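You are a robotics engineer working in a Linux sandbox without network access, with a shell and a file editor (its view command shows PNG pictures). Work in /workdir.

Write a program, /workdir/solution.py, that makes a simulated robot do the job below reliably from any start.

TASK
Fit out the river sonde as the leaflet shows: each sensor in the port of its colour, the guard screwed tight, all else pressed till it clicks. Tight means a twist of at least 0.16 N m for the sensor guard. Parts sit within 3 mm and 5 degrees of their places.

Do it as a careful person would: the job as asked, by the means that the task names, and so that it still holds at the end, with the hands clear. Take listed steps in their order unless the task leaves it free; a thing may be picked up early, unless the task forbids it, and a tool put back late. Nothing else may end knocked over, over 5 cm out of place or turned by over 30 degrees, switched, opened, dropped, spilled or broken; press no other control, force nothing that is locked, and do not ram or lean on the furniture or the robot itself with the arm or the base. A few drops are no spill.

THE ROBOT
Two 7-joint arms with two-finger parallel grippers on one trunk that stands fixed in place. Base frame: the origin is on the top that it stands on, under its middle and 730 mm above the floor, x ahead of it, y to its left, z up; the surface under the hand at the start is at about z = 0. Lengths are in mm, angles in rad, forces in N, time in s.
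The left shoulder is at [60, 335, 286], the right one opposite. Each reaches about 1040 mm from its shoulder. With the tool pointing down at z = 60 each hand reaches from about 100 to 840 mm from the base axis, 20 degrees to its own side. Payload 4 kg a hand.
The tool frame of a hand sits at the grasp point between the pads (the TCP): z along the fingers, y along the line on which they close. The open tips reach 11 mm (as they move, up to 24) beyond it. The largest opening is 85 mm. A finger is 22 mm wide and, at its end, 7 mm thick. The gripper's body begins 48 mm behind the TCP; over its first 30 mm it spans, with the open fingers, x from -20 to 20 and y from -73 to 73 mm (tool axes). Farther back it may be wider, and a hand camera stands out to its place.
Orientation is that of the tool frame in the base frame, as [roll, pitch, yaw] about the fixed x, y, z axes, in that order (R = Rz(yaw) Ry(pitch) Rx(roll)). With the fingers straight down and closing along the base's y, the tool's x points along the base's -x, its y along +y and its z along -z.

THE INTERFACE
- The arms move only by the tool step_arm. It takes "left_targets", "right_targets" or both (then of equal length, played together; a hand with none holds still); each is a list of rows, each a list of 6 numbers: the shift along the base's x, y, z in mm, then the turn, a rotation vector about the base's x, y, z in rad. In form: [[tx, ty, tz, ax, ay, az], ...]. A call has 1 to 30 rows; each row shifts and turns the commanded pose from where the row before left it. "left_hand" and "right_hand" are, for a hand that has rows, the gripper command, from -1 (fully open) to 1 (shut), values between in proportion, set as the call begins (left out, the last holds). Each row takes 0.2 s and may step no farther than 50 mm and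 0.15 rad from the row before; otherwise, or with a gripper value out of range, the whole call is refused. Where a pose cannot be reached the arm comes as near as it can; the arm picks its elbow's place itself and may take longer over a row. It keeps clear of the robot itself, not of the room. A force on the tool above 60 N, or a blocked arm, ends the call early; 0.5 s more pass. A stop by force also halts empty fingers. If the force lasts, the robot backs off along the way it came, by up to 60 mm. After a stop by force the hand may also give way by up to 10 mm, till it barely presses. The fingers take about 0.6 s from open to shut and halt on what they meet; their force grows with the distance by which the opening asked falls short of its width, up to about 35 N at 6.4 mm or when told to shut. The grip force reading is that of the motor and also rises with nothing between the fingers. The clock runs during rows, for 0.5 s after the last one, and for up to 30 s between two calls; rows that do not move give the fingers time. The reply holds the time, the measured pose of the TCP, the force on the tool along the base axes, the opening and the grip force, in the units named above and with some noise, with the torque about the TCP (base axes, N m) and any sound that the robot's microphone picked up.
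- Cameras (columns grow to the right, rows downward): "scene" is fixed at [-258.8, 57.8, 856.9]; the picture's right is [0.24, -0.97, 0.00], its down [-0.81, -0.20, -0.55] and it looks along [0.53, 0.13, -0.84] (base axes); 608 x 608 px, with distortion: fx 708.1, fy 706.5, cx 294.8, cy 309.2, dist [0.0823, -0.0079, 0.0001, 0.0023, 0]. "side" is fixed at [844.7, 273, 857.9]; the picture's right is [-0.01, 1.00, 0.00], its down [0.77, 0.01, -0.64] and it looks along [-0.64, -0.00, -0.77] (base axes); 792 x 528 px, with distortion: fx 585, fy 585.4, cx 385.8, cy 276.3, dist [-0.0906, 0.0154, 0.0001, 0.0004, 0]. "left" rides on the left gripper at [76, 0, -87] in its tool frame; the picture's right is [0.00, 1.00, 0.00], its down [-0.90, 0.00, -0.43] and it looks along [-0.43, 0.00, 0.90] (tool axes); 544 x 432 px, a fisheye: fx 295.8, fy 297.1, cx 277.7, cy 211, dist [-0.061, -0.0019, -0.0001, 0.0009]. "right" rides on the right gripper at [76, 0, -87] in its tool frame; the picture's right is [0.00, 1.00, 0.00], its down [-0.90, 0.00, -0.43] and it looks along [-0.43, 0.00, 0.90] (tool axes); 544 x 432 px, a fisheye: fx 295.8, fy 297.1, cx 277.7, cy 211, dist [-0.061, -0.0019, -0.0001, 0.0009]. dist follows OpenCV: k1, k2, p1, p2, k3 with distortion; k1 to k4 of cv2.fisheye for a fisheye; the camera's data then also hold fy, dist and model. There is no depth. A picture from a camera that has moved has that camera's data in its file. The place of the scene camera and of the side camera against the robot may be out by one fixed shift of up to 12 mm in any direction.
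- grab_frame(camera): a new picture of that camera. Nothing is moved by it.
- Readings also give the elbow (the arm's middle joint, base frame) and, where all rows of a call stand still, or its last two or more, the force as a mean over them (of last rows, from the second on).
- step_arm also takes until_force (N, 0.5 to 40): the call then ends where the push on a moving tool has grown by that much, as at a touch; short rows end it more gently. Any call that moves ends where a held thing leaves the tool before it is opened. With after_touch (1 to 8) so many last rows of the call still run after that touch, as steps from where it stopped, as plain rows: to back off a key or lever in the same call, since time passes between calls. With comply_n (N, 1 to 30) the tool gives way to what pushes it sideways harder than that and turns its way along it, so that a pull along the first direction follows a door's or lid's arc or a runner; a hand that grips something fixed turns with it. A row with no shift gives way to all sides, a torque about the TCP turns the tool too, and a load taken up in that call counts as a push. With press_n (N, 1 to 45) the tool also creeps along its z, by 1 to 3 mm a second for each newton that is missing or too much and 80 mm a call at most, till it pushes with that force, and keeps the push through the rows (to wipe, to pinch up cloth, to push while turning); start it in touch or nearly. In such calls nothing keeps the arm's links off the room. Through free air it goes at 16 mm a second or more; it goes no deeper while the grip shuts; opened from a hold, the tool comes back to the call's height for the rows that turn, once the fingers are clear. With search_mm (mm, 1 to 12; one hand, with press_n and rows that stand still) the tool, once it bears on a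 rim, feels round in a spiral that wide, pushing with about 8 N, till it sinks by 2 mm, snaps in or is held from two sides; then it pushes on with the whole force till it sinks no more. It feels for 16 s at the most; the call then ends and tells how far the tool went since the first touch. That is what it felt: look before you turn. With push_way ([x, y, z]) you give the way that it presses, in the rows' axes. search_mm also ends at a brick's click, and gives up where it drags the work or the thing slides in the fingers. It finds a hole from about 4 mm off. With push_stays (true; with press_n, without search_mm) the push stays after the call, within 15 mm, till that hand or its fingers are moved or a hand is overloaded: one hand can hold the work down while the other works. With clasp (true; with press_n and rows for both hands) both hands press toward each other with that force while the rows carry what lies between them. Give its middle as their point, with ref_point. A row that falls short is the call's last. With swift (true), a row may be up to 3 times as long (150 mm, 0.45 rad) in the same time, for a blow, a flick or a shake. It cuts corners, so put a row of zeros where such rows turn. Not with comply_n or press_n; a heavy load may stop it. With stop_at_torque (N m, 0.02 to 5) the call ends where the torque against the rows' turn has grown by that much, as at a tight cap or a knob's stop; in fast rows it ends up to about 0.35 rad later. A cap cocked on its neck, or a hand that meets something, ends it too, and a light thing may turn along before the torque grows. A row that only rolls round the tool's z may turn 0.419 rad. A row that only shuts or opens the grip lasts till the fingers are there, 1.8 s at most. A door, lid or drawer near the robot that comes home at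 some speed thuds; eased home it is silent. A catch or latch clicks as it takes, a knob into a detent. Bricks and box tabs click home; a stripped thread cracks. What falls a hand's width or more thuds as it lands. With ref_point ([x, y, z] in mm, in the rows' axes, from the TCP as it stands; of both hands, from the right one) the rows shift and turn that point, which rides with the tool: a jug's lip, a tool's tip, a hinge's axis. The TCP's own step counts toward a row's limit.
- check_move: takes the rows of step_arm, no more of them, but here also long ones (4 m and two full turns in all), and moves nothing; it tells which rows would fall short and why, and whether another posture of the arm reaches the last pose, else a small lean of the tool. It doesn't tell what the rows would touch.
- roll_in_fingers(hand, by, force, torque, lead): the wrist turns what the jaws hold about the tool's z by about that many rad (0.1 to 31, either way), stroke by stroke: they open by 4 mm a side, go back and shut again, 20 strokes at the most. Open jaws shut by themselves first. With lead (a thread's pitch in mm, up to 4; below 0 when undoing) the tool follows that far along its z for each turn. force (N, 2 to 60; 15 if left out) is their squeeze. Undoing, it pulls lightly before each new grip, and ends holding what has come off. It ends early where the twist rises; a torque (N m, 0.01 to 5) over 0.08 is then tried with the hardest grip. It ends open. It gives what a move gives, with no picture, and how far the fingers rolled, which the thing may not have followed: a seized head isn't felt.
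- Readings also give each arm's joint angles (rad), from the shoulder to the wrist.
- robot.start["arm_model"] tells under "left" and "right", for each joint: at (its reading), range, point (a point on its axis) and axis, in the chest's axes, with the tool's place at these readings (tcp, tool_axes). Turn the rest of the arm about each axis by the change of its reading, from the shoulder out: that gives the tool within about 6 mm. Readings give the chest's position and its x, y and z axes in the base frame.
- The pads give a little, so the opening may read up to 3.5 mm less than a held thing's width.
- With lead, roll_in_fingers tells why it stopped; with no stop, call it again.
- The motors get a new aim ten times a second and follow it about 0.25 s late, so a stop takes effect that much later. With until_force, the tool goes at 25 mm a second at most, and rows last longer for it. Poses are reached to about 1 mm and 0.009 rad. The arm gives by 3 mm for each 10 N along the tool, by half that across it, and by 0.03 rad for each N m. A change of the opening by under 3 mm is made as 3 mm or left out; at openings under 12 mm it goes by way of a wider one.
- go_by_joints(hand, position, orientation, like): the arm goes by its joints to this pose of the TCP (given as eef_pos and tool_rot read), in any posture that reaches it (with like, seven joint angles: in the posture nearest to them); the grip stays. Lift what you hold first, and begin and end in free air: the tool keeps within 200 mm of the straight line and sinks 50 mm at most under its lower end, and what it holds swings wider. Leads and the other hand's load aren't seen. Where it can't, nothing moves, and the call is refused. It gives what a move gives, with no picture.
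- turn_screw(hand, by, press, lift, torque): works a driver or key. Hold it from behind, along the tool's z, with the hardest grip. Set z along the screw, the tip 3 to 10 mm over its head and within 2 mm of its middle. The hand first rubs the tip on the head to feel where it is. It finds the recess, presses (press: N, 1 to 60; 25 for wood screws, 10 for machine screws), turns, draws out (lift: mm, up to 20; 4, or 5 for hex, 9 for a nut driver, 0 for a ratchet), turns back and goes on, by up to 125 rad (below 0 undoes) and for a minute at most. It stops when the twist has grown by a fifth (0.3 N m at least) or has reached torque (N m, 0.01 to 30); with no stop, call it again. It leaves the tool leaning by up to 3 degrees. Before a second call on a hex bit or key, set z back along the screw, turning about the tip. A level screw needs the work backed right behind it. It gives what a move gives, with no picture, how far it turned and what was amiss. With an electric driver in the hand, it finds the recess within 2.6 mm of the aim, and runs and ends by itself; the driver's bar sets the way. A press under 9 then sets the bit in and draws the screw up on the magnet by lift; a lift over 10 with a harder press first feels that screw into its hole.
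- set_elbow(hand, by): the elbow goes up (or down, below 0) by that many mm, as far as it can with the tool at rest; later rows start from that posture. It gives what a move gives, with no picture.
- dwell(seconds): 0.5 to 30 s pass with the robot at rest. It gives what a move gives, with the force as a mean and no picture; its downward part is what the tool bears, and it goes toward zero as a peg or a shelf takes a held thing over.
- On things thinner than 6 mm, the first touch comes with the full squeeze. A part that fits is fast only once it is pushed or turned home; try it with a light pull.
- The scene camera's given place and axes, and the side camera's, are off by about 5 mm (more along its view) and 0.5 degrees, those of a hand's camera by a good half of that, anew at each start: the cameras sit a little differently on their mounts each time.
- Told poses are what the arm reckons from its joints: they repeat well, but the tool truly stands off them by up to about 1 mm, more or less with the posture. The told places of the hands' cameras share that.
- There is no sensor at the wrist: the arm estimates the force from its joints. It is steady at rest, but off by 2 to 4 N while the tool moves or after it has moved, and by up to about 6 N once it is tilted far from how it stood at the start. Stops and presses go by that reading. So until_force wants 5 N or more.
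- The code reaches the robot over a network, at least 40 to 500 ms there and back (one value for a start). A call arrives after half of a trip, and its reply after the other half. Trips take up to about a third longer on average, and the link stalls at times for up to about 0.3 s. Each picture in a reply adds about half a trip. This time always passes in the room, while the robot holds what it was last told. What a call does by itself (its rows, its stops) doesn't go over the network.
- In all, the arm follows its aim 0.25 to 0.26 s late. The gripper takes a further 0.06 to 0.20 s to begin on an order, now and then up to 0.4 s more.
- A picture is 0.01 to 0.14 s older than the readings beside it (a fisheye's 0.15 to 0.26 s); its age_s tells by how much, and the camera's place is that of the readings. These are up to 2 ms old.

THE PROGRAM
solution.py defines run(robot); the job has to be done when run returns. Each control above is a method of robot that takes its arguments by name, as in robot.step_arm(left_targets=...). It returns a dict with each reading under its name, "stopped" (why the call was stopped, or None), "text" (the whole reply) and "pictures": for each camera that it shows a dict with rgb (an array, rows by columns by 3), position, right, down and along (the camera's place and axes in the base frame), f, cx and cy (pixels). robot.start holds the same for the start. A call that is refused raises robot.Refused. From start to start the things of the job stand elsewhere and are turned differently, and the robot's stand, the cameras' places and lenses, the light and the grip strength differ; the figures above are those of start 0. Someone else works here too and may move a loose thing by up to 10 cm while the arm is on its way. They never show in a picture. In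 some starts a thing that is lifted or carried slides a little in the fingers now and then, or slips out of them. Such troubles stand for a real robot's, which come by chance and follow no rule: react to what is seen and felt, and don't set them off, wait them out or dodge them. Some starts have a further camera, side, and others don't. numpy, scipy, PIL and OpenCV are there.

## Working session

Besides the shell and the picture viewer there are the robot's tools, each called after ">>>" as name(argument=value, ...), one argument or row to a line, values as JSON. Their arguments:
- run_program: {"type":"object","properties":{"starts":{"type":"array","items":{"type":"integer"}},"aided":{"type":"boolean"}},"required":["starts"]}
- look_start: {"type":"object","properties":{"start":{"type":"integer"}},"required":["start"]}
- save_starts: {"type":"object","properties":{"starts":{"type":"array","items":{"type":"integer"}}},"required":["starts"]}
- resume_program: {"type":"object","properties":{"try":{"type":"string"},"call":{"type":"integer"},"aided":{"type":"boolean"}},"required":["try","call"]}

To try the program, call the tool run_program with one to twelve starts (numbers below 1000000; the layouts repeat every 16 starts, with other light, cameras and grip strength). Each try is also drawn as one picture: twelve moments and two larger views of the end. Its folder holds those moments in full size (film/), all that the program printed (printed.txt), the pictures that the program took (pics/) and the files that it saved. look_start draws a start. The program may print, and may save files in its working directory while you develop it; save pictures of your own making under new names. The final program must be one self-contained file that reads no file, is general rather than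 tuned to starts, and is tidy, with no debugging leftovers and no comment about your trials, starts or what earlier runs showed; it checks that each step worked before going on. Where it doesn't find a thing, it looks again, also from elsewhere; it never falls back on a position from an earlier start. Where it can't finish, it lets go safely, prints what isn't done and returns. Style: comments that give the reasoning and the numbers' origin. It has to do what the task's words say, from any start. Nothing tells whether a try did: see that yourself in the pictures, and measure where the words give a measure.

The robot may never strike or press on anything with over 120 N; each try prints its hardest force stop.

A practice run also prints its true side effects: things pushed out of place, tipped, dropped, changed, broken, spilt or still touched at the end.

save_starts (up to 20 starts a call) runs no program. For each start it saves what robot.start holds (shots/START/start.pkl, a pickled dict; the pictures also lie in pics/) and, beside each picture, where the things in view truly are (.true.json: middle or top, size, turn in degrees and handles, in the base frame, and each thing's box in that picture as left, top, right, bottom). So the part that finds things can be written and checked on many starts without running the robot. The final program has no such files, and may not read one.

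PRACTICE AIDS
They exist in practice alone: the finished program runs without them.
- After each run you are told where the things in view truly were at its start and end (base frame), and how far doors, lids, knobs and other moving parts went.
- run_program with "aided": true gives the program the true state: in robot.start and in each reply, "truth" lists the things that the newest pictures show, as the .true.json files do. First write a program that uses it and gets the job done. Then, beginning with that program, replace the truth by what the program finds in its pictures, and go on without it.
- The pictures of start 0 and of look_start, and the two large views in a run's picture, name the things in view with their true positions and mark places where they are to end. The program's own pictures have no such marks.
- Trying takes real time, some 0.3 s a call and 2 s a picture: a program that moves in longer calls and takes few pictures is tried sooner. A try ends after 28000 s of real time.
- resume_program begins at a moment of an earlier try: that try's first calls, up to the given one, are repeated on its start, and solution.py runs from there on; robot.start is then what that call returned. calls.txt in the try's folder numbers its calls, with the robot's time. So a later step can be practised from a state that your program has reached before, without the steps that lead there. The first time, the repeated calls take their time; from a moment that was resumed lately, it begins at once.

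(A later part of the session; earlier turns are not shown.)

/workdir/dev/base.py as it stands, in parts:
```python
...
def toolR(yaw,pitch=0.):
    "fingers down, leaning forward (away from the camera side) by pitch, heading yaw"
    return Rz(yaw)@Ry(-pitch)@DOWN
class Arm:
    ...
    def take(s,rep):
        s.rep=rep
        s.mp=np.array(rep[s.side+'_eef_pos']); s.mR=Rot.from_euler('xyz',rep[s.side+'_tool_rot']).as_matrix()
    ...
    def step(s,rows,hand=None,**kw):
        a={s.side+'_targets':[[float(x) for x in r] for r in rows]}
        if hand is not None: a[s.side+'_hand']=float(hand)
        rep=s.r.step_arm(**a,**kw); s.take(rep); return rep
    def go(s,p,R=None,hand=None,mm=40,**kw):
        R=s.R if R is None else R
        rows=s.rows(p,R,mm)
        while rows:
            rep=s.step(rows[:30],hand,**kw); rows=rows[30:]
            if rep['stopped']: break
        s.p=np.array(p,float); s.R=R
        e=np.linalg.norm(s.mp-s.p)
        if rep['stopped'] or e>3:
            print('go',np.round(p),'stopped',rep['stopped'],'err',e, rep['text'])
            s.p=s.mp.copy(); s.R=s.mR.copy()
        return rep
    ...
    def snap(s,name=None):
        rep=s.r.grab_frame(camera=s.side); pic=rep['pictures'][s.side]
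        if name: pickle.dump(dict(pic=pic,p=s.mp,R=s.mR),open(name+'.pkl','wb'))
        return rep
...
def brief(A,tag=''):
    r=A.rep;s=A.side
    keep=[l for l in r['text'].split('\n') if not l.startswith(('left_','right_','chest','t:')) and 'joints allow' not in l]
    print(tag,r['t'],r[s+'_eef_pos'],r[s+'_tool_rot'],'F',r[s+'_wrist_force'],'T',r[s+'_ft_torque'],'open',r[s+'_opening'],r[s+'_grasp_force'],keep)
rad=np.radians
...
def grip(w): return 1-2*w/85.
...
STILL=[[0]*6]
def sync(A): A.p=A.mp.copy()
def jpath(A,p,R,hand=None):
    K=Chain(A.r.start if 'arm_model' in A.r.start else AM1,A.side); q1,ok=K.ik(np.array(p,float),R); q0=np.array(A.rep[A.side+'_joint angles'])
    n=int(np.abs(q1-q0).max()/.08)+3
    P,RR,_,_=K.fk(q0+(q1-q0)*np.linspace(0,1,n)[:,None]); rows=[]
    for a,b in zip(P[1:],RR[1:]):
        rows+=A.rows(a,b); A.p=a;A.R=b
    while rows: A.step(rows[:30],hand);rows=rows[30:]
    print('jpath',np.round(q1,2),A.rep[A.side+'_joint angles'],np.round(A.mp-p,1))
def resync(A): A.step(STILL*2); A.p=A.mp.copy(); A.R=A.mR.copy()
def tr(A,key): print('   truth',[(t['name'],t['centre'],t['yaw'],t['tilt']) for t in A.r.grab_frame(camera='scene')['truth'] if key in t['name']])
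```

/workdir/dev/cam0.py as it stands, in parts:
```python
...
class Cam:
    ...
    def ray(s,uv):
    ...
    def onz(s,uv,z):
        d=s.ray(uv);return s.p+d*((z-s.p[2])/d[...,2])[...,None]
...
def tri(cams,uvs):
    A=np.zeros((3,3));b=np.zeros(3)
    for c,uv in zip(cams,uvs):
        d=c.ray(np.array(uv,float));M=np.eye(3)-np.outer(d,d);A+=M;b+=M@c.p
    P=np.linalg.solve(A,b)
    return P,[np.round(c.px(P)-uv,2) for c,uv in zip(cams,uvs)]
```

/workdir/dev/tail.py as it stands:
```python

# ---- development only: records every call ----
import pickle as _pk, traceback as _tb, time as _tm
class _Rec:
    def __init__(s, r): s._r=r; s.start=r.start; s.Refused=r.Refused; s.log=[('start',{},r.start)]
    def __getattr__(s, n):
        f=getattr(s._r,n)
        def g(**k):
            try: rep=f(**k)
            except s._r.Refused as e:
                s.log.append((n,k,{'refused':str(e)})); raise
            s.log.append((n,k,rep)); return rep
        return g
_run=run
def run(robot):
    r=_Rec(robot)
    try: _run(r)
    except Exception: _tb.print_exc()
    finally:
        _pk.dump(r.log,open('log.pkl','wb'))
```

```bash
cd /workdir; python3 - <<'E'
import sys;sys.path.insert(0,'/workdir/dev')
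from cam0 import *
import pickle
from PIL import Image
log=pickle.load(open('runs/005_start1/log.pkl','rb'))
for i,(n,k,r) in enumerate(log):
    if 25<i<70 and n=='step_arm':
        T={t['name']:t for t in r['truth']}
        print(i,r['right_tool_rot'][2],r['right_eef_pos'],r['right_opening'],[(T[x]['centre'],T[x]['yaw'],T[x]['tilt']) for x in(['turbidity sensor'] if i<48 else ['pH sensor']) if x in T]) if i in(30,31,32,33,35,36,37,39,41,43,44,52,53,55,56,58,59,60,62,64,66,67) else 0
log=pickle.load(open('runs/006_start1/log.pkl','rb'))
for i,(n,k,r) in enumerate(log[:22]):
        T={t['name']:t for t in r['truth']}
        print(i,n,r.get('right_tool_rot'),r.get('right_opening'),[(T[x]['centre'],T[x]['yaw'],T[x]['tilt']) for x in['sensor wiper'] if x in T])
pics=[r['pictures']['right'] for n,k,r in log if n=='grab_frame' and 'right' in r['pictures']]
print(len(pics))
cr=lambda p:cv2.resize(p['rgb'][::-1,::-1][70:270,200:335],None,fx=2,fy=2,interpolation=cv2.INTER_CUBIC)
a=np.hstack([cr(p) for p in pics[:3]+pics[4:7]])
b=np.hstack([p['rgb'][::-1,::-1][:,2:542] for p in (pics[8],pics[10],pics[11])])
Image.fromarray(np.vstack([a,b])).save('dev/o.png')
E
```

```text
30 1.955 [293.6, 227.2, 87.7] 31.6 [([295.0, 224.0, 47.0], -68.0, 0)]
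31 1.955 [293.6, 227.3, 88.2] 11.9 [([295.0, 224.0, 47.0], -68.0, 0)]
33 1.955 [293.2, 227.5, 128.2] 11.9 [([295.0, 225.0, 87.0], -68.0, 0)]
36 0.787 [283.9, 40.8, 253.1] 11.9 [([282.0, 39.0, 212.0], -116.0, 0)]
37 0.787 [284.5, 41.2, 169.0] 11.9 [([283.0, 39.0, 129.0], -116.0, 0)]
44 0.789 [282.9, 43.1, 153.4] 23.5 [([281.0, 41.0, 113.0], -117.0, 0)]
52 1.953 [308.5, 191.4, 88.5] 32.3 [([310.0, 187.0, 47.0], -68.0, 0)]
53 1.953 [308.4, 191.4, 88.7] 11.9 [([310.0, 188.0, 47.0], -68.0, 0)]
55 1.953 [308.4, 190.8, 128.8] 11.9 [([310.0, 187.0, 87.0], -68.0, 0)]
56 1.953 [308.2, 190.3, 259.1] 11.9 [([310.0, 187.0, 217.0], -68.0, 0)]
58 2.356 [256.4, 43.2, 254.6] 11.9 [([260.0, 40.0, 213.0], -45.0, 0)]
59 2.354 [256.0, 43.3, 170.6] 11.9 [([260.0, 41.0, 129.0], -24.0, 0)]
60 2.354 [256.0, 43.3, 171.1] 11.9 [([260.0, 41.0, 130.0], -24.0, 0)]
62 2.354 [256.0, 44.2, 158.8] 11.9 [([260.0, 41.0, 117.0], -24.0, 0)]
64 2.354 [255.7, 44.0, 154.5] 11.9 [([259.0, 41.0, 113.0], -25.0, 0)]
66 2.354 [255.6, 43.9, 154.5] 23.5 [([259.0, 41.0, 113.0], -25.0, 0)]
67 2.354 [256.0, 43.9, 205.5] 23.5 [([259.0, 41.0, 113.0], -25.0, 0)]
0 start [3.127, 0.019, -2.353] 23.5 [([347.0, 116.0, 58.0], -68.0, 1)]
1 step_arm [-3.142, -0.003, 0.388] 36.4 [([347.0, 116.0, 58.0], -68.0, 1)]
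2 step_arm [-3.14, -0.003, 0.386] 36.4 [([347.0, 116.0, 58.0], -68.0, 1)]
3 grab_frame None None [([347.0, 116.0, 58.0], -68.0, 1)]
4 step_arm [-3.14, -0.003, 0.384] 36.4 [([347.0, 116.0, 58.0], -68.0, 1)]
5 step_arm [-3.14, -0.003, 0.386] 13.9 [([348.0, 116.0, 58.0], -68.0, 1)]
6 grab_frame None None [([348.0, 116.0, 58.0], -68.0, 1)]
7 step_arm [-3.14, -0.005, 0.386] 13.9 [([348.0, 116.0, 98.0], -68.0, 1)]
8 step_arm [-3.14, -0.005, 0.386] 13.9 [([348.0, 116.0, 218.0], -68.0, 1)]
9 grab_frame None None [([348.0, 116.0, 218.0], -68.0, 1)]
10 step_arm [3.141, -0.001, 0.005] 13.9 [([278.0, 30.0, 224.0], -90.0, 1)]
11 step_arm [3.141, -0.002, -0.004] 13.9 [([278.0, 30.0, 140.0], -90.0, 2)]
12 grab_frame None None [([278.0, 30.0, 140.0], -90.0, 2)]
13 step_arm [3.141, -0.002, -0.004] 13.9 [([278.0, 30.0, 125.0], -90.0, 2)]
14 grab_frame None None [([278.0, 30.0, 125.0], -90.0, 2)]
15 step_arm [-3.136, -0.002, 0.012] 13.6 [([278.0, 32.0, 125.0], -74.0, 2)]
16 grab_frame None None [([278.0, 32.0, 125.0], -74.0, 2)]
17 step_arm [-3.136, -0.004, 0.012] 29.9 [([277.0, 32.0, 125.0], -74.0, 0)]
18 step_arm [-3.136, -0.004, 0.003] 29.9 [([277.0, 32.0, 125.0], -74.0, 0)]
19 grab_frame None None [([277.0, 32.0, 125.0], -74.0, 0)]
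20 grab_frame None None [([277.0, 32.0, 125.0], -74.0, 0)]
21 step_arm [-3.136, -0.004, 0.003] 29.9 [([277.0, 32.0, 125.0], -74.0, 0)]
12
```

View /workdir/dev/o.png

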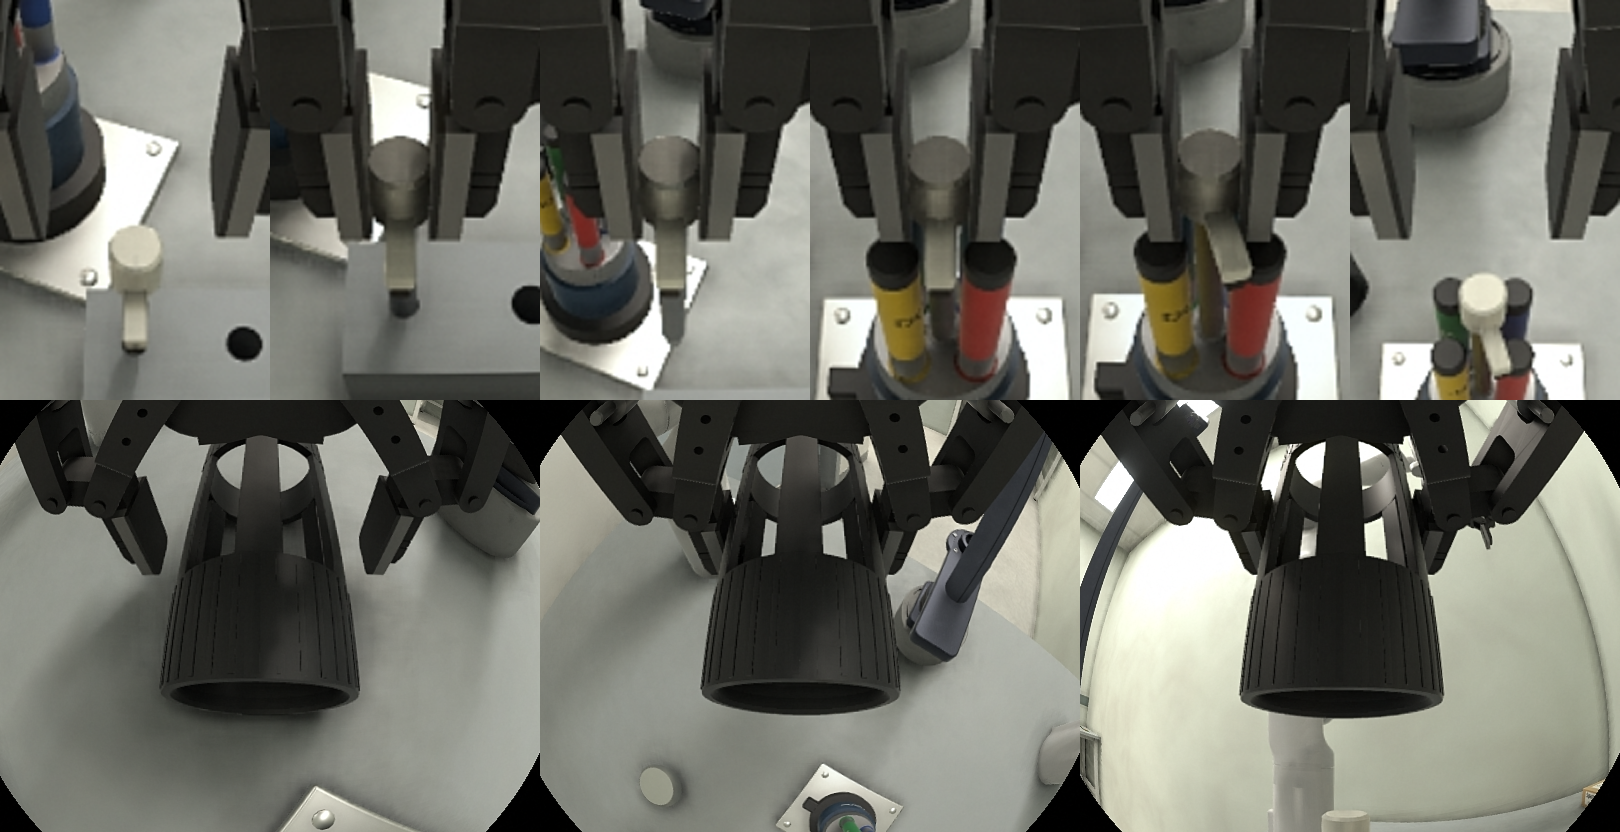

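```bash
cd /workdir; tail -40 runs/006_start1/calls.txt | head -22 | tr '\n' ';'
sed -i "s/^def tr(A,key).*/def tr(A,key): print('   truth',[(t['name'],t['centre'],t['yaw'],t['tilt']) for t in A.rep['truth'] if key in t['name']])/; s/,'err',e, rep\['text'\])/,'err',e)/" dev/base.py
cat dev/base.py dev/am1.py > solution.py; cat >> solution.py <<'E'
def run(robot):
    A=Arm(robot,'right')
    C=np.array([269.9,29.7,83.])
    A.step(STILL*10,press_n=22); brief(A,'press'); tr(A,'wiper')
    A.step(STILL*3,grip(30)); brief(A,'open'); sync(A); A.go(A.p+[0,0,70],mm=15); tr(A,'wiper'); resync(A)
    G=np.array([157,-95,29.])
    jpath(A,G+[0,0,220],toolR(rad(214)),-1); A.go(G+[0,0,90]); A.go(G+[0,0,2],mm=15)
    A.step(STILL*4,1); brief(A,'shut'); A.go(A.p+[0,0,40],mm=10); A.go(A.p+[0,0,200]); tr(A,'guard')
    R=toolR(rad(115),rad(90))
    jpath(A,C-2*R[:,2]+[0,0,190],R); A.step(STILL*3); brief(A,'over'); tr(A,'guard')
    g=[t for t in A.rep['truth'] if 'guard' in t['name']][0]['centre']
    A.go(A.p+[270-g[0],30-g[1],0]); tr(A,'guard')
    A.go(A.p+[0,0,-110],mm=10); brief(A,'low'); tr(A,'guard'); A.snap()
    A.step([[0,0,-2,0,0,0]]*20,until_force=6); brief(A,'touch'); tr(A,'guard'); A.snap()
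    A.step(STILL*4,-1); brief(A,'open'); tr(A,'guard'); A.snap(); sync(A)
    A.go(A.p-60*R[:,2],mm=15); A.snap(); A.go(A.p+[0,0,150]); resync(A)
    jpath(A,C+[0,0,200],toolR(rad(-90))); A.snap()
    A.go(C+[0,0,112],mm=15); A.snap(); brief(A,'round'); tr(A,'guard')
E
cat dev/tail.py >> solution.py
```

```text
90 137.7 s step_arm;91 138.2 s grab_frame;92 139.2 s step_arm;93 146.0 s step_arm;94 147.1 s step_arm;95 147.4 s grab_frame;96 148.8 s step_arm;97 150.8 s step_arm;98 151.0 s grab_frame;99 152.8 s step_arm;100 154.3 s step_arm;101 154.5 s grab_frame;102 157.2 s step_arm;103 159.1 s step_arm;104 159.3 s grab_frame;105 162.8 s step_arm;106 163.1 s grab_frame;107 180.6 s step_arm;108 180.8 s grab_frame;109 183.1 s step_arm;110 184.9 s step_arm;111 185.1 s grab_frame;
```

>>> resume_program(
  try="006_start1",
  call=108,
  aided=true,
)

```text
start 1: the program ran to its end; ended at 233 s after 28 calls; force stops 0; side effects: none; picture: runs/007_start1/film.png
truly, at the start (base frame, mm): pH sensor middle [310.0, 187.0, 47.0], turned -68.0 degrees; conductivity sensor middle [280.0, 261.0, 47.0], turned -68.0 degrees; optical sensor middle [325.0, 150.0, 47.0], turned -68.0 degrees; turbidity sensor middle [295.0, 224.0, 47.0], turned -68.0 degrees; sensor wiper middle [347.0, 117.0, 58.0], turned -68.0 degrees; sensor guard middle [157.0, -95.0, 29.0], turned 34.0 degrees; steel sinker middle [374.0, -169.0, 13.0], turned 127.0 degrees; sonde leaflet middle [572.0, 60.0, 133.0], turned -91.0 degrees; sensor holder middle [310.0, 187.0, 19.0], turned -68.0 degrees
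truly, at the end (base frame, mm): pH sensor middle [259.0, 41.0, 113.0], turned -25.0 degrees; conductivity sensor middle [259.0, 19.0, 113.0], turned 45.0 degrees; optical sensor middle [281.0, 19.0, 113.0], turned 135.0 degrees; turbidity sensor middle [281.0, 41.0, 113.0], turned -117.0 degrees; sensor wiper middle [277.0, 32.0, 124.0], turned -74.0 degrees; sensor guard middle [270.0, 30.0, 135.0], turned -65.0 degrees; steel sinker middle [374.0, -169.0, 13.0], turned 127.0 degrees; sensor holder middle [310.0, 187.0, 19.0], turned -68.0 degrees; sonde leaflet middle [572.0, 60.0, 133.0], turned -91.0 degrees
press 183.7 [271.1, 29.6, 178.9] [-3.134, -0.005, 0.004] F [-1.2, -4.2, 20.2] T [-0.14, 0.23, 0.01] open 13.6 40.1 ['heard: snap']
   truth [('sensor wiper', [278.0, 32.0, 124.0], -74.0, 2)]
open 186.1 [270.3, 29.5, 178.9] [-3.136, -0.005, 0.005] F [-0.7, -1.6, 1.9] T [0.2, -0.09, -0.03] open 29.9 0.1 []
go [270.  30. 249.] stopped None err 9.033825324855467
   truth [('sensor wiper', [277.0, 32.0, 124.0], -74.0, 0)]
jpath [ 1.18 -0.06  0.    2.11  0.    1.08 -0.58] [1.449, -0.066, 0.257, 2.124, 0.024, 1.079, -0.616] [ 0.5 -0.1 -0.2]
shut 196.6 [157.5, -94.9, 31.0] [3.138, -0.001, 0.592] F [-0.2, -0.9, 1.7] T [0.27, -0.07, -0.06] open 55.1 40.0 []
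   truth [('sensor guard', [157.0, -95.0, 269.0], 124.0, 90)]
jpath [ 0.22  0.79  0.    2.19 -1.36  1.61 -0.16] [0.401, 0.794, 0.251, 2.196, -1.389, 1.773, -0.131] [ 1.2 -0.3 -0.8]
over 206.0 [270.9, 27.8, 272.3] [2.564, 1.569, -1.712] F [-1.3, -1.9, -1.1] T [0.01, -0.15, -0.19] open 55.1 39.6 []
   truth [('sensor guard', [270.0, 29.0, 272.0], -65.0, 0)]
   truth [('sensor guard', [269.0, 30.0, 272.0], -65.0, 0)]
low 209.8 [270.9, 29.0, 162.3] [2.295, 1.571, -1.983] F [-0.7, -2.4, 0.2] T [-0.18, -0.42, -0.02] open 55.1 39.0 []
   truth [('sensor guard', [271.0, 28.0, 160.0], -65.0, 0)]
touch 213.9 [270.0, 30.8, 137.6] [2.421, 1.571, -1.857] F [-0.5, -0.7, -1.0] T [0.2, 0.03, 0.07] open 55.1 39.4 ["stopped in row 14 (right hand): the force on the tool changed by as much as was asked; the commanded pose now lies on the row's line, as far along as the tool got"]
   truth [('sensor guard', [270.0, 30.0, 135.0], -65.0, 0)]
open 216.2 [271.5, 29.0, 137.6] [0.998, 1.571, 3.005] F [0.2, -1.1, 1.5] T [-0.26, -0.37, 0.01] open 85.3 0.0 []
   truth [('sensor guard', [270.0, 30.0, 135.0], -65.0, 0)]
jpath [ 1.04  0.28  0.    1.6  -0.    1.26  0.53] [0.937, 0.286, -0.136, 1.602, 0.044, 1.251, 0.483] [ 0.4  0.3 -0.1]
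round 232.1 [270.3, 29.6, 194.7] [3.138, -0.001, 1.564] F [0.6, -1.5, 2.2] T [0.19, 0.25, -0.06] open 85.3 0.0 []
   truth [('sensor guard', [270.0, 30.0, 135.0], -65.0, 0)]
```

```bash
cd /workdir; head -c 1500 runs/007_start1/printed.txt; tail -1 runs/007_start1/calls.txt; python3 - <<'E'
import pickle,numpy as np
from PIL import Image
log=pickle.load(open('runs/007_start1/log.pkl','rb'))
pics=[r['pictures']['right'] for n,k,r in log if n=='grab_frame' and 'right' in r['pictures']]
Image.fromarray(np.vstack([np.hstack([p['rgb'][::-1,::-1][:,70:470] for p in pics[i:i+3]]) for i in(0,3)])).save('dev/o.png')
E
```

```text
press 183.7 [271.1, 29.6, 178.9] [-3.134, -0.005, 0.004] F [-1.2, -4.2, 20.2] T [-0.14, 0.23, 0.01] open 13.6 40.1 ['heard: snap']
   truth [('sensor wiper', [278.0, 32.0, 124.0], -74.0, 2)]
open 186.1 [270.3, 29.5, 178.9] [-3.136, -0.005, 0.005] F [-0.7, -1.6, 1.9] T [0.2, -0.09, -0.03] open 29.9 0.1 []
go [270.  30. 249.] stopped None err 9.033825324855467
   truth [('sensor wiper', [277.0, 32.0, 124.0], -74.0, 0)]
jpath [ 1.18 -0.06  0.    2.11  0.    1.08 -0.58] [1.449, -0.066, 0.257, 2.124, 0.024, 1.079, -0.616] [ 0.5 -0.1 -0.2]
shut 196.6 [157.5, -94.9, 31.0] [3.138, -0.001, 0.592] F [-0.2, -0.9, 1.7] T [0.27, -0.07, -0.06] open 55.1 40.0 []
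   truth [('sensor guard', [157.0, -95.0, 269.0], 124.0, 90)]
jpath [ 0.22  0.79  0.    2.19 -1.36  1.61 -0.16] [0.401, 0.794, 0.251, 2.196, -1.389, 1.773, -0.131] [ 1.2 -0.3 -0.8]
over 206.0 [270.9, 27.8, 272.3] [2.564, 1.569, -1.712] F [-1.3, -1.9, -1.1] T [0.01, -0.15, -0.19] open 55.1 39.6 []
   truth [('sensor guard', [270.0, 29.0, 272.0], -65.0, 0)]
   truth [('sensor guard', [269.0, 30.0, 272.0], -65.0, 0)]
low 209.8 [270.9, 29.0, 162.3] [2.295, 1.571, -1.983] F [-0.7, -2.4, 0.2] T [-0.18, -0.42, -0.02] open 55.1 39.0 []
   truth [('sensor guard', [271.0, 28.0, 160.0], -65.0, 0)]
touch 213.9 [270.0, 30.8, 137.6] [2.421, 1.571, -1.857] F [-0.5, -0.7, -1.0] T [0.2, 0.03, 0.07] open 55.1 39.4 ["stopped in row 14 (right hand): the force on the tool changed by as much as was asked; the commanded pose now lies on the row's line, as136 232.4 s grab_frame
```

View /workdir/dev/o.png

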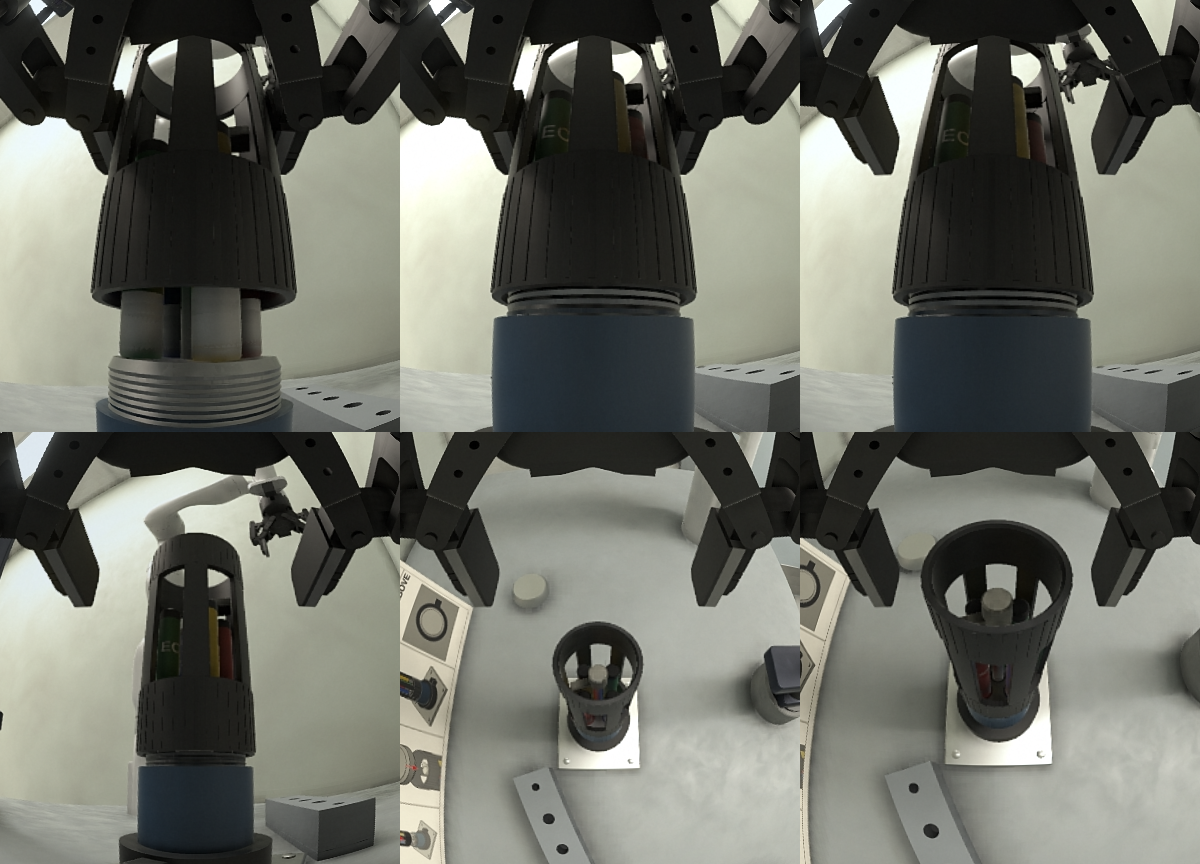

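```bash
cd /workdir; cat dev/base.py dev/am1.py > solution.py; cat >> solution.py <<'E'
def run(robot):
    A=Arm.__new__(Arm); A.r=robot; A.side='right'; A.p=A.R=None; resync(A)
    C=np.array([269.9,29.7,83.])
    for i in range(4):
        rep=robot.roll_in_fingers(hand='right',by=31.,torque=0.25,lead=2.); A.take(rep); brief(A,'roll'); tr(A,'guard')
        print([k for k in rep if not k.startswith(('left','right_'))])
        A.snap()
        if 'twist' in rep['text']: break
    A.step(STILL*2,-1); resync(A); A.go(A.p+[0,0,90]); A.snap()
    S=np.array([374,-169,0.])
    jpath(A,S+[0,0,200],toolR(rad(-90)));A.go(S+[0,0,80]); A.snap(); A.go(S+[0,0,29],mm=15); A.snap()
    A.step(STILL*4,1); brief(A,'shut'); A.go(A.p+[0,0,40],mm=10); A.go(A.p+[0,0,200]); tr(A,'sinker'); A.snap()
    jpath(A,C+[0,0,180],toolR(rad(-90))); A.go(C+[0,0,145],mm=15); tr(A,'sinker'); A.snap()
    A.step([[0,0,-1.5,0,0,0]]*20,until_force=6); brief(A,'touch'); tr(A,'sinker'); A.snap()
    A.step(STILL*10,press_n=15); brief(A,'press'); tr(A,'sinker')
    if 'snap' not in A.rep['text']: A.step(STILL*10,press_n=28); brief(A,'press'); tr(A,'sinker')
    A.step(STILL*4,-1); resync(A); A.go(A.p+[0,0,60]); A.snap(); tr(A,'sinker'); tr(A,'guard')
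E
cat dev/tail.py >> solution.py
```

```text
(no output)
```

>>> resume_program(
  try="007_start1",
  call=136,
  aided=true,
)

```text
start 1: the program ran to its end; ended at 367 s after 30 calls; force stops 0; side effects: none; picture: runs/008_start1/film.png
truly, at the start (base frame, mm): pH sensor middle [310.0, 187.0, 47.0], turned -68.0 degrees; conductivity sensor middle [280.0, 261.0, 47.0], turned -68.0 degrees; optical sensor middle [325.0, 150.0, 47.0], turned -68.0 degrees; turbidity sensor middle [295.0, 224.0, 47.0], turned -68.0 degrees; sensor wiper middle [347.0, 117.0, 58.0], turned -68.0 degrees; sensor guard middle [157.0, -95.0, 29.0], turned 34.0 degrees; steel sinker middle [374.0, -169.0, 13.0], turned 127.0 degrees; sonde leaflet middle [572.0, 60.0, 133.0], turned -91.0 degrees; sensor holder middle [310.0, 187.0, 19.0], turned -68.0 degrees
truly, at the end (base frame, mm): pH sensor middle [259.0, 41.0, 113.0], turned -25.0 degrees; conductivity sensor middle [259.0, 19.0, 113.0], turned 45.0 degrees; optical sensor middle [281.0, 19.0, 113.0], turned 135.0 degrees; turbidity sensor middle [281.0, 41.0, 113.0], turned -117.0 degrees; sensor wiper middle [277.0, 32.0, 124.0], turned -74.0 degrees; sensor guard middle [270.0, 30.0, 129.0], turned -61.0 degrees; steel sinker middle [270.0, 30.0, 195.0], turned 127.0 degrees; sensor holder middle [310.0, 187.0, 19.0], turned -68.0 degrees; sonde leaflet middle [572.0, 60.0, 133.0], turned -91.0 degrees
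roll 299.5 [269.2, 29.9, 188.9] [-3.133, -0.007, -2.449] F [-0.4, -1.0, 1.8] T [0.3, 0.04, -0.06] open 72.1 0.1 ['fingers rolled: 16.581', 'strokes: 6']
   truth [('sensor guard', [270.0, 30.0, 130.0], 65.0, 0)]
['stopped', 'text', 't', 'chest position', 'chest axes', 'fingers rolled', 'strokes', 'truth', 'pictures']
roll 325.1 [269.3, 30.0, 188.4] [3.127, -0.005, -0.443] F [-0.1, -0.1, 1.7] T [0.01, 0.02, -0.12] open 72.1 0.1 ['fingers rolled: 2.077', 'strokes: 3', 'stopped: the twist at the wrist rose to the torque asked for']
   truth [('sensor guard', [270.0, 30.0, 129.0], -61.0, 0)]
['stopped', 'text', 't', 'chest position', 'chest axes', 'fingers rolled', 'strokes', 'truth', 'pictures']
jpath [ 0.47  0.24  0.    1.96 -0.    0.94  1.1 ] [0.534, 0.237, 0.079, 1.965, -0.023, 0.942, 1.127] [ 0.  -0.4 -0.2]
shut 343.5 [374.0, -169.0, 29.2] [-3.14, 0.002, 1.571] F [-2.6, -2.1, 2.1] T [0.25, -0.08, -0.11] open 57.5 39.3 []
   truth [('steel sinker', [374.0, -168.0, 252.0], 127.0, 0)]
jpath [ 1.04  0.3   0.    1.65 -0.    1.2   0.53] [0.972, 0.305, -0.094, 1.644, 0.03, 1.197, 0.499] [-0.8  0.2 -0.8]
   truth [('steel sinker', [270.0, 31.0, 211.0], 127.0, 0)]
touch 355.2 [269.6, 29.1, 213.2] [-3.142, 0.004, 1.571] F [-0.8, -1.1, -1.0] T [0.08, -0.01, -0.11] open 57.5 39.5 ["stopped in row 14 (right hand): the force on the tool changed by as much as was asked; the commanded pose now lies on the row's line, as far along as the tool got"]
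   truth [('steel sinker', [270.0, 30.0, 196.0], 127.0, 0)]
press 358.2 [269.8, 29.3, 213.0] [-3.142, 0.002, 1.571] F [-2.4, -3.6, 10.6] T [-0.05, 0.04, -0.11] open 57.5 39.7 []
   truth [('steel sinker', [270.0, 31.0, 196.0], 127.0, 0)]
press 361.0 [269.6, 29.0, 211.5] [-3.142, 0.0, 1.576] F [-4.6, -9.8, 23.8] T [-0.08, 0.19, 0.16] open 57.1 39.5 ['heard: snap']
   truth [('steel sinker', [270.0, 30.0, 195.0], 127.0, 0)]
go [270.  29. 272.] stopped None err 11.933566105737187
   truth [('steel sinker', [270.0, 30.0, 195.0], 127.0, 0)]
   truth [('sensor guard', [270.0, 30.0, 129.0], -61.0, 0)]
```

```bash
cd /workdir; head -c 2500 runs/008_start1/printed.txt; tail -1 runs/008_start1/calls.txt
```

```text
roll 299.5 [269.2, 29.9, 188.9] [-3.133, -0.007, -2.449] F [-0.4, -1.0, 1.8] T [0.3, 0.04, -0.06] open 72.1 0.1 ['fingers rolled: 16.581', 'strokes: 6']
   truth [('sensor guard', [270.0, 30.0, 130.0], 65.0, 0)]
['stopped', 'text', 't', 'chest position', 'chest axes', 'fingers rolled', 'strokes', 'truth', 'pictures']
roll 325.1 [269.3, 30.0, 188.4] [3.127, -0.005, -0.443] F [-0.1, -0.1, 1.7] T [0.01, 0.02, -0.12] open 72.1 0.1 ['fingers rolled: 2.077', 'strokes: 3', 'stopped: the twist at the wrist rose to the torque asked for']
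   truth [('sensor guard', [270.0, 30.0, 129.0], -61.0, 0)]
['stopped', 'text', 't', 'chest position', 'chest axes', 'fingers rolled', 'strokes', 'truth', 'pictures']
jpath [ 0.47  0.24  0.    1.96 -0.    0.94  1.1 ] [0.534, 0.237, 0.079, 1.965, -0.023, 0.942, 1.127] [ 0.  -0.4 -0.2]
shut 343.5 [374.0, -169.0, 29.2] [-3.14, 0.002, 1.571] F [-2.6, -2.1, 2.1] T [0.25, -0.08, -0.11] open 57.5 39.3 []
   truth [('steel sinker', [374.0, -168.0, 252.0], 127.0, 0)]
jpath [ 1.04  0.3   0.    1.65 -0.    1.2   0.53] [0.972, 0.305, -0.094, 1.644, 0.03, 1.197, 0.499] [-0.8  0.2 -0.8]
   truth [('steel sinker', [270.0, 31.0, 211.0], 127.0, 0)]
touch 355.2 [269.6, 29.1, 213.2] [-3.142, 0.004, 1.571] F [-0.8, -1.1, -1.0] T [0.08, -0.01, -0.11] open 57.5 39.5 ["stopped in row 14 (right hand): the force on the tool changed by as much as was asked; the commanded pose now lies on the row's line, as far along as the tool got"]
   truth [('steel sinker', [270.0, 30.0, 196.0], 127.0, 0)]
press 358.2 [269.8, 29.3, 213.0] [-3.142, 0.002, 1.571] F [-2.4, -3.6, 10.6] T [-0.05, 0.04, -0.11] open 57.5 39.7 []
   truth [('steel sinker', [270.0, 31.0, 196.0], 127.0, 0)]
press 361.0 [269.6, 29.0, 211.5] [-3.142, 0.0, 1.576] F [-4.6, -9.8, 23.8] T [-0.08, 0.19, 0.16] open 57.1 39.5 ['heard: snap']
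   truth [('steel sinker', [270.0, 30.0, 195.0], 127.0, 0)]
go [270.  29. 272.] stopped None err 11.933566105737187
   truth [('steel sinker', [270.0, 30.0, 195.0], 127.0, 0)]
   truth [('sensor guard', [270.0, 30.0, 129.0], -61.0, 0)]
166 366.7 s grab_frame
```

```bash
cd /workdir; sed -n 137,143p runs/008_start1/calls.txt; cat dev/base.py dev/am1.py > solution.py; cat >> solution.py <<'E'
def run(robot):
    A=Arm(robot,'right')
    def g(): return [(t['yaw'],t['centre'][2]) for t in A.rep['truth'] if 'guard' in t['name']]
    def sh(tag): r=A.rep; print(tag,r['t'],round(np.degrees(r['right_tool_rot'][2]),1),'Tz',r['right_ft_torque'][2],'j7',r['right_joint angles'][6],g(),[l for l in r['text'].split('\n') if l.startswith(('heard','stopped','fingers','strokes'))])
    sh('start')
    A.step(STILL*4,1); sh('shut')
    for i in range(10):
        A.step([[0,0,0,0,0,0.035]]+STILL*2); sh('back')
    for i in range(45):
        A.step([[0,0,0,0,0,-0.035]]+STILL*2); sh('on')
        if 'heard' in A.rep['text']: break
E
cat dev/tail.py >> solution.py
```

```text
137 234.0 s step_arm
138 299.5 s roll_in_fingers
139 299.8 s grab_frame
140 325.1 s roll_in_fingers
141 325.3 s grab_frame
142 326.9 s step_arm
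143 328.1 s step_arm
```

>>> resume_program(
  try="008_start1",
  call=140,
  aided=true,
)

```text
start 1: the program ran to its end; ended at 400 s after 56 calls; force stops 0; side effects: sd guard is still touched; picture: runs/009_start1/film.png
truly, at the start (base frame, mm): pH sensor middle [310.0, 187.0, 47.0], turned -68.0 degrees; conductivity sensor middle [280.0, 261.0, 47.0], turned -68.0 degrees; optical sensor middle [325.0, 150.0, 47.0], turned -68.0 degrees; turbidity sensor middle [295.0, 224.0, 47.0], turned -68.0 degrees; sensor wiper middle [347.0, 117.0, 58.0], turned -68.0 degrees; sensor guard middle [157.0, -95.0, 29.0], turned 34.0 degrees; steel sinker middle [374.0, -169.0, 13.0], turned 127.0 degrees; sonde leaflet middle [572.0, 60.0, 133.0], turned -91.0 degrees; sensor holder middle [310.0, 187.0, 19.0], turned -68.0 degrees
truly, at the end (base frame, mm): pH sensor middle [259.0, 41.0, 113.0], turned -25.0 degrees; conductivity sensor middle [259.0, 19.0, 113.0], turned 45.0 degrees; optical sensor middle [281.0, 19.0, 113.0], turned 135.0 degrees; turbidity sensor middle [281.0, 41.0, 113.0], turned -117.0 degrees; sensor wiper middle [277.0, 32.0, 124.0], turned -74.0 degrees; sensor guard middle [270.0, 30.0, 129.0], turned -65.0 degrees; steel sinker middle [374.0, -169.0, 13.0], turned 127.0 degrees; sensor holder middle [310.0, 187.0, 19.0], turned -68.0 degrees; sonde leaflet middle [572.0, 60.0, 133.0], turned -91.0 degrees
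5.0, 129.0)] []
back 339.0 -7.5 Tz -0.21 j7 -1.091 [(-43.0, 129.0)] []
back 340.3 -5.4 Tz -0.24 j7 -1.058 [(-41.0, 129.0)] []
on 341.6 -7.3 Tz -0.01 j7 -1.087 [(-42.0, 129.0)] []
on 343.0 -9.2 Tz -0.03 j7 -1.115 [(-44.0, 129.0)] []
on 344.3 -11.0 Tz -0.01 j7 -1.145 [(-46.0, 129.0)] []
on 345.6 -13.2 Tz 0.06 j7 -1.18 [(-48.0, 129.0)] []
on 346.9 -15.1 Tz 0.05 j7 -1.208 [(-50.0, 129.0)] []
on 348.3 -17.0 Tz 0.1 j7 -1.237 [(-52.0, 129.0)] []
on 349.6 -19.1 Tz 0.07 j7 -1.271 [(-54.0, 129.0)] []
on 350.9 -21.1 Tz 0.02 j7 -1.3 [(-56.0, 129.0)] []
on 352.2 -23.0 Tz 0.05 j7 -1.332 [(-58.0, 129.0)] []
on 353.5 -25.0 Tz 0.11 j7 -1.361 [(-60.0, 129.0)] []
on 354.8 -26.8 Tz 0.1 j7 -1.389 [(-62.0, 129.0)] []
on 356.1 -29.1 Tz 0.11 j7 -1.424 [(-64.0, 129.0)] []
on 357.4 -30.1 Tz 0.68 j7 -1.44 [(-65.0, 129.0)] []
on 358.8 -32.0 Tz 0.66 j7 -1.468 [(-65.0, 129.0)] []
on 360.1 -33.5 Tz 1.11 j7 -1.499 [(-65.0, 129.0)] []
on 361.4 -35.9 Tz 0.95 j7 -1.529 [(-65.0, 129.0)] []
on 362.7 -37.8 Tz 0.79 j7 -1.557 [(-65.0, 129.0)] []
on 364.0 -40.1 Tz 0.75 j7 -1.593 [(-65.0, 129.0)] []
on 365.4 -42.3 Tz 0.61 j7 -1.627 [(-65.0, 129.0)] []
on 366.8 -44.1 Tz 0.67 j7 -1.655 [(-65.0, 129.0)] []
on 368.1 -46.7 Tz 0.55 j7 -1.7 [(-65.0, 129.0)] []
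on 369.4 -48.8 Tz 0.34 j7 -1.728 [(-65.0, 129.0)] []
on 370.7 -51.0 Tz 0.27 j7 -1.763 [(-65.0, 129.0)] []
on 372.1 -52.4 Tz 0.76 j7 -1.787 [(-65.0, 129.0)] []
on 373.5 -54.1 Tz 0.76 j7 -1.812 [(-65.0, 129.0)] []
on 374.8 -55.1 Tz 1.35 j7 -1.826 [(-65.0, 129.0)] []
on 376.1 -57.9 Tz 0.89 j7 -1.866 [(-65.0, 129.0)] []
on 377.4 -59.9 Tz 0.78 j7 -1.901 [(-65.0, 129.0)] []
on 378.8 -61.9 Tz 0.67 j7 -1.929 [(-65.0, 129.0)] []
on 380.1 -64.4 Tz 0.61 j7 -1.967 [(-65.0, 129.0)] []
on 381.4 -66.2 Tz 0.49 j7 -1.993 [(-65.0, 129.0)] []
on 382.8 -68.7 Tz 0.46 j7 -2.032 [(-65.0, 129.0)] []
on 384.1 -70.8 Tz 0.35 j7 -2.065 [(-65.0, 129.0)] []
on 385.5 -73.1 Tz 0.19 j7 -2.1 [(-65.0, 129.0)] []
on 386.8 -74.5 Tz 0.51 j7 -2.122 [(-65.0, 129.0)] []
on 388.1 -76.3 Tz 0.64 j7 -2.149 [(-65.0, 129.0)] []
on 389.5 -77.8 Tz 0.88 j7 -2.171 [(-65.0, 129.0)] []
on 390.8 -79.7 Tz 1.04 j7 -2.204 [(-65.0, 129.0)] []
on 392.1 -82.0 Tz 0.86 j7 -2.239 [(-65.0, 129.0)] []
on 393.5 -84.2 Tz 0.87 j7 -2.274 [(-65.0, 129.0)] []
on 394.8 -86.5 Tz 0.66 j7 -2.311 [(-65.0, 129.0)] []
on 396.1 -88.7 Tz 0.5 j7 -2.34 [(-65.0, 129.0)] []
on 397.4 -90.9 Tz 0.48 j7 -2.375 [(-65.0, 129.0)] []
on 398.8 -92.7 Tz 0.45 j7 -2.405 [(-65.0, 129.0)] []
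on 400.1 -95.2 Tz 0.23 j7 -2.443 [(-65.0, 129.0)] []
```

```bash
cd /workdir; head -12 runs/009_start1/printed.txt; grep -n " 357.4\| 358.8" runs/009_start1/calls.txt; cat dev/base.py dev/am1.py > solution.py; cat >> solution.py <<'E'
def run(robot):
    A=Arm(robot,'right')
    def g(): return [(t['yaw'],t['centre'][2]) for t in A.rep['truth'] if 'guard' in t['name']]
    def sh(tag): r=A.rep; print(tag,r['t'],round(np.degrees(r['right_tool_rot'][2]),1),'Tz',r['right_ft_torque'][2],g(),[l[:60] for l in r['text'].split('\n') if l.startswith(('heard','stopped','fingers','strokes'))])
    sh('start')
    A.step(STILL*3,grip(72)); sh('open'); A.step(STILL*3); sh('open'); A.step(STILL*4,1); sh('shut')
    for i in range(7):
        A.step([[0,0,0,0,0,0.014]]+STILL*2); sh('back')
    A.step([[0,0,0,0,0,0.1]]*3); sh('back')
    A.step([[0,0,0,0,0,-0.02]]*30,stop_at_torque=0.5); sh('stop.5')
    A.step(STILL*3); sh('still')
    A.step(STILL*3,grip(72)); sh('open'); A.step(STILL*4,1); sh('shut')
    A.step([[0,0,0,0,0,0.1]]*3); sh('back')
    A.step(STILL*3,grip(72)); sh('open');
    A.take(robot.roll_in_fingers(hand='right',by=3.,torque=0.45,lead=2.,force=35.)); sh('roll')
    A.step(STILL*4,1); sh('shut')
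    for i in range(4):
        A.step([[0,0,0,0,0,-0.014]]+STILL*2); sh('on')
E
cat dev/tail.py >> solution.py
```

```text
start 325.1 -25.4 Tz -0.12 j7 -1.365 [(-61.0, 129.0)] ['fingers rolled: 2.077', 'strokes: 3', 'stopped: the twist at the wrist rose to the torque asked for']
shut 327.0 -25.4 Tz -0.07 j7 -1.365 [(-61.0, 129.0)] []
back 328.3 -23.9 Tz -0.39 j7 -1.342 [(-59.0, 129.0)] []
back 329.7 -21.8 Tz -0.28 j7 -1.311 [(-57.0, 129.0)] []
back 331.1 -19.8 Tz -0.31 j7 -1.281 [(-55.0, 129.0)] []
back 332.4 -17.8 Tz -0.35 j7 -1.25 [(-53.0, 129.0)] []
back 333.7 -15.9 Tz -0.31 j7 -1.22 [(-51.0, 129.0)] []
back 335.1 -13.9 Tz -0.38 j7 -1.19 [(-49.0, 129.0)] []
back 336.4 -11.6 Tz -0.23 j7 -1.154 [(-47.0, 129.0)] []
back 337.7 -9.8 Tz -0.21 j7 -1.126 [(-45.0, 129.0)] []
back 339.0 -7.5 Tz -0.21 j7 -1.091 [(-43.0, 129.0)] []
back 340.3 -5.4 Tz -0.24 j7 -1.058 [(-41.0, 129.0)] []
164:164 357.4 s step_arm
165:165 358.8 s step_arm
```

>>> resume_program(
  try="009_start1",
  call=164,
  aided=true,
)

```text
start 1: the program ran to its end; ended at 408 s after 23 calls; force stops 0; side effects: sd guard is still touched; picture: runs/010_start1/film.png
truly, at the start (base frame, mm): pH sensor middle [310.0, 187.0, 47.0], turned -68.0 degrees; conductivity sensor middle [280.0, 261.0, 47.0], turned -68.0 degrees; optical sensor middle [325.0, 150.0, 47.0], turned -68.0 degrees; turbidity sensor middle [295.0, 224.0, 47.0], turned -68.0 degrees; sensor wiper middle [347.0, 117.0, 58.0], turned -68.0 degrees; sensor guard middle [157.0, -95.0, 29.0], turned 34.0 degrees; steel sinker middle [374.0, -169.0, 13.0], turned 127.0 degrees; sonde leaflet middle [572.0, 60.0, 133.0], turned -91.0 degrees; sensor holder middle [310.0, 187.0, 19.0], turned -68.0 degrees
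truly, at the end (base frame, mm): pH sensor middle [259.0, 41.0, 113.0], turned -25.0 degrees; conductivity sensor middle [259.0, 19.0, 113.0], turned 45.0 degrees; optical sensor middle [281.0, 19.0, 113.0], turned 135.0 degrees; turbidity sensor middle [281.0, 41.0, 113.0], turned -117.0 degrees; sensor wiper middle [277.0, 32.0, 124.0], turned -74.0 degrees; sensor guard middle [270.0, 30.0, 129.0], turned -65.0 degrees; steel sinker middle [374.0, -169.0, 13.0], turned 127.0 degrees; sensor holder middle [310.0, 187.0, 19.0], turned -68.0 degrees; sonde leaflet middle [572.0, 60.0, 133.0], turned -91.0 degrees
start 357.4 -30.1 Tz 0.68 [(-65.0, 129.0)] []
open 359.2 -31.6 Tz -0.19 [(-65.0, 129.0)] []
open 360.5 -31.6 Tz -0.17 [(-65.0, 129.0)] []
shut 362.4 -31.6 Tz -0.19 [(-65.0, 129.0)] []
back 363.7 -31.1 Tz -0.45 [(-64.0, 129.0)] []
back 365.1 -30.6 Tz -0.42 [(-64.0, 129.0)] []
back 366.4 -29.8 Tz -0.47 [(-63.0, 129.0)] []
back 367.8 -28.8 Tz -0.37 [(-62.0, 129.0)] []
back 369.1 -28.2 Tz -0.45 [(-61.0, 129.0)] []
back 370.4 -27.3 Tz -0.44 [(-60.0, 129.0)] []
back 371.9 -26.4 Tz -0.45 [(-60.0, 129.0)] []
back 373.2 -8.8 Tz -0.25 [(-42.0, 129.0)] []
stop.5 380.8 -31.6 Tz -0.13 [(-65.0, 129.0)] ['stopped in row 22 (right hand): the torque grew by the amoun']
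still 382.2 -31.6 Tz -0.15 [(-65.0, 129.0)] []
open 383.9 -31.6 Tz -0.19 [(-65.0, 129.0)] []
shut 385.7 -31.6 Tz -0.2 [(-65.0, 129.0)] []
back 387.0 -14.7 Tz -0.23 [(-48.0, 129.0)] []
open 388.5 -14.5 Tz -0.04 [(-48.0, 129.0)] []
roll 401.0 -33.4 Tz -0.15 [(-63.0, 129.0)] ['fingers rolled: 0.192', 'strokes: 2', 'stopped: the twist at the wrist rose to the torque asked for']
shut 402.9 -33.3 Tz -0.1 [(-63.0, 129.0)] []
on 404.3 -33.8 Tz 0.25 [(-63.0, 129.0)] []
on 405.6 -34.3 Tz 0.28 [(-64.0, 129.0)] []
on 406.9 -35.1 Tz 0.19 [(-64.0, 129.0)] []
on 408.2 -35.6 Tz 0.49 [(-65.0, 129.0)] []
```

```bash
cd /workdir; python3 - <<'E'
import sys;sys.path.insert(0,'/workdir/dev')
from cam0 import *
import pickle
np.set_printoptions(precision=0,suppress=True,linewidth=200)
C={s:Cam(pickle.load(open(f'shots/{s}/start.pkl','rb'))['pictures']['scene']) for s in range(16)}
k=608/700
def u(x,y): return np.array([x%700,y%700])*k
def T(name,d):
    P,r=tri([C[s] for s in d],[u(*v) for v in d.values()]);print(name,P,np.abs(r).max())
T('ring',{0:(461,662),1:(1367,535),4:(163,660),5:(895,570),8:(573,565),13:(1347,1207),14:(207,808),2:(143,996)})
T('polefoot',{0:(478,580),1:(1288,497),4:(226,603),5:(950,528),8:(536,492),13:(1279,1164),14:(260,855)})
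T('platefront',{0:(484,506),1:(1217,471),4:(280,552),5:(1004,492),8:(506,426),13:(1221,1142),14:(323,897)})
# pole direction
from scipy.optimize import least_squares
obs={1:(1400,422),4:(0,478),5:(700,272),8:(700,330),13:(1400,1078),14:(222,700),9:(712,0),2:(120,862)}
def res(x):
    o=[]
    for s,v in obs.items():
        d=C[s].ray(u(*v));n=np.cross(d,[x[1],0,1]);n/=np.linalg.norm(n);o.append(n@(np.array([x[0],0,100])-C[s].p))
    return o
s=least_squares(res,[0,-.3]);print(list(s.x),s.fun)
for s,pts in {7:[(733,1143),(1304,1203),(1250,920)],12:[(22,578),(658,553),(530,263),(132,275)],3:[(1075,915),(1395,1047)],4:[(258,88)],0:[(385,2)],6:[(300,897)],9:[(1035,232)],10:[(300,932)],11:[(1020,843)],5:[(1005,150)],8:[(110,42)],15:[(1105,952)]}.items():
    print(s,[C[s].onz(u(*p),0)[:2] for p in pts])
import json,glob
for s in range(16):
    st=pickle.load(open(f'shots/{s}/start.pkl','rb'))
E
```

```text
ring [-75.  -3. 113.] 11.79
polefoot [  1.  -4. 111.] 11.25
platefront [ 76.  -0. 103.] 16.83
[np.float64(-178.89878615657915), np.float64(0.3351477117291971)] [412.  32.  85. 346. 490. -78. 105. -45.]
7 [array([-46., 707.]), array([ -54., -551.]), array([ 739., -561.])]
12 [array([-165.,  626.]), array([-161., -641.]), array([ 617., -633.]), array([608., 628.])]
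3 [array([ 647., -756.]), array([-154., -777.])]
4 [array([720., 689.])]
0 [array([1005.,  291.])]
6 [array([958., 273.])]
9 [array([623., 617.])]
10 [array([651., 752.])]
11 [array([687., 668.])]
5 [array([626., 724.])]
8 [array([1036.,  269.])]
15 [array([638., 616.])]
```

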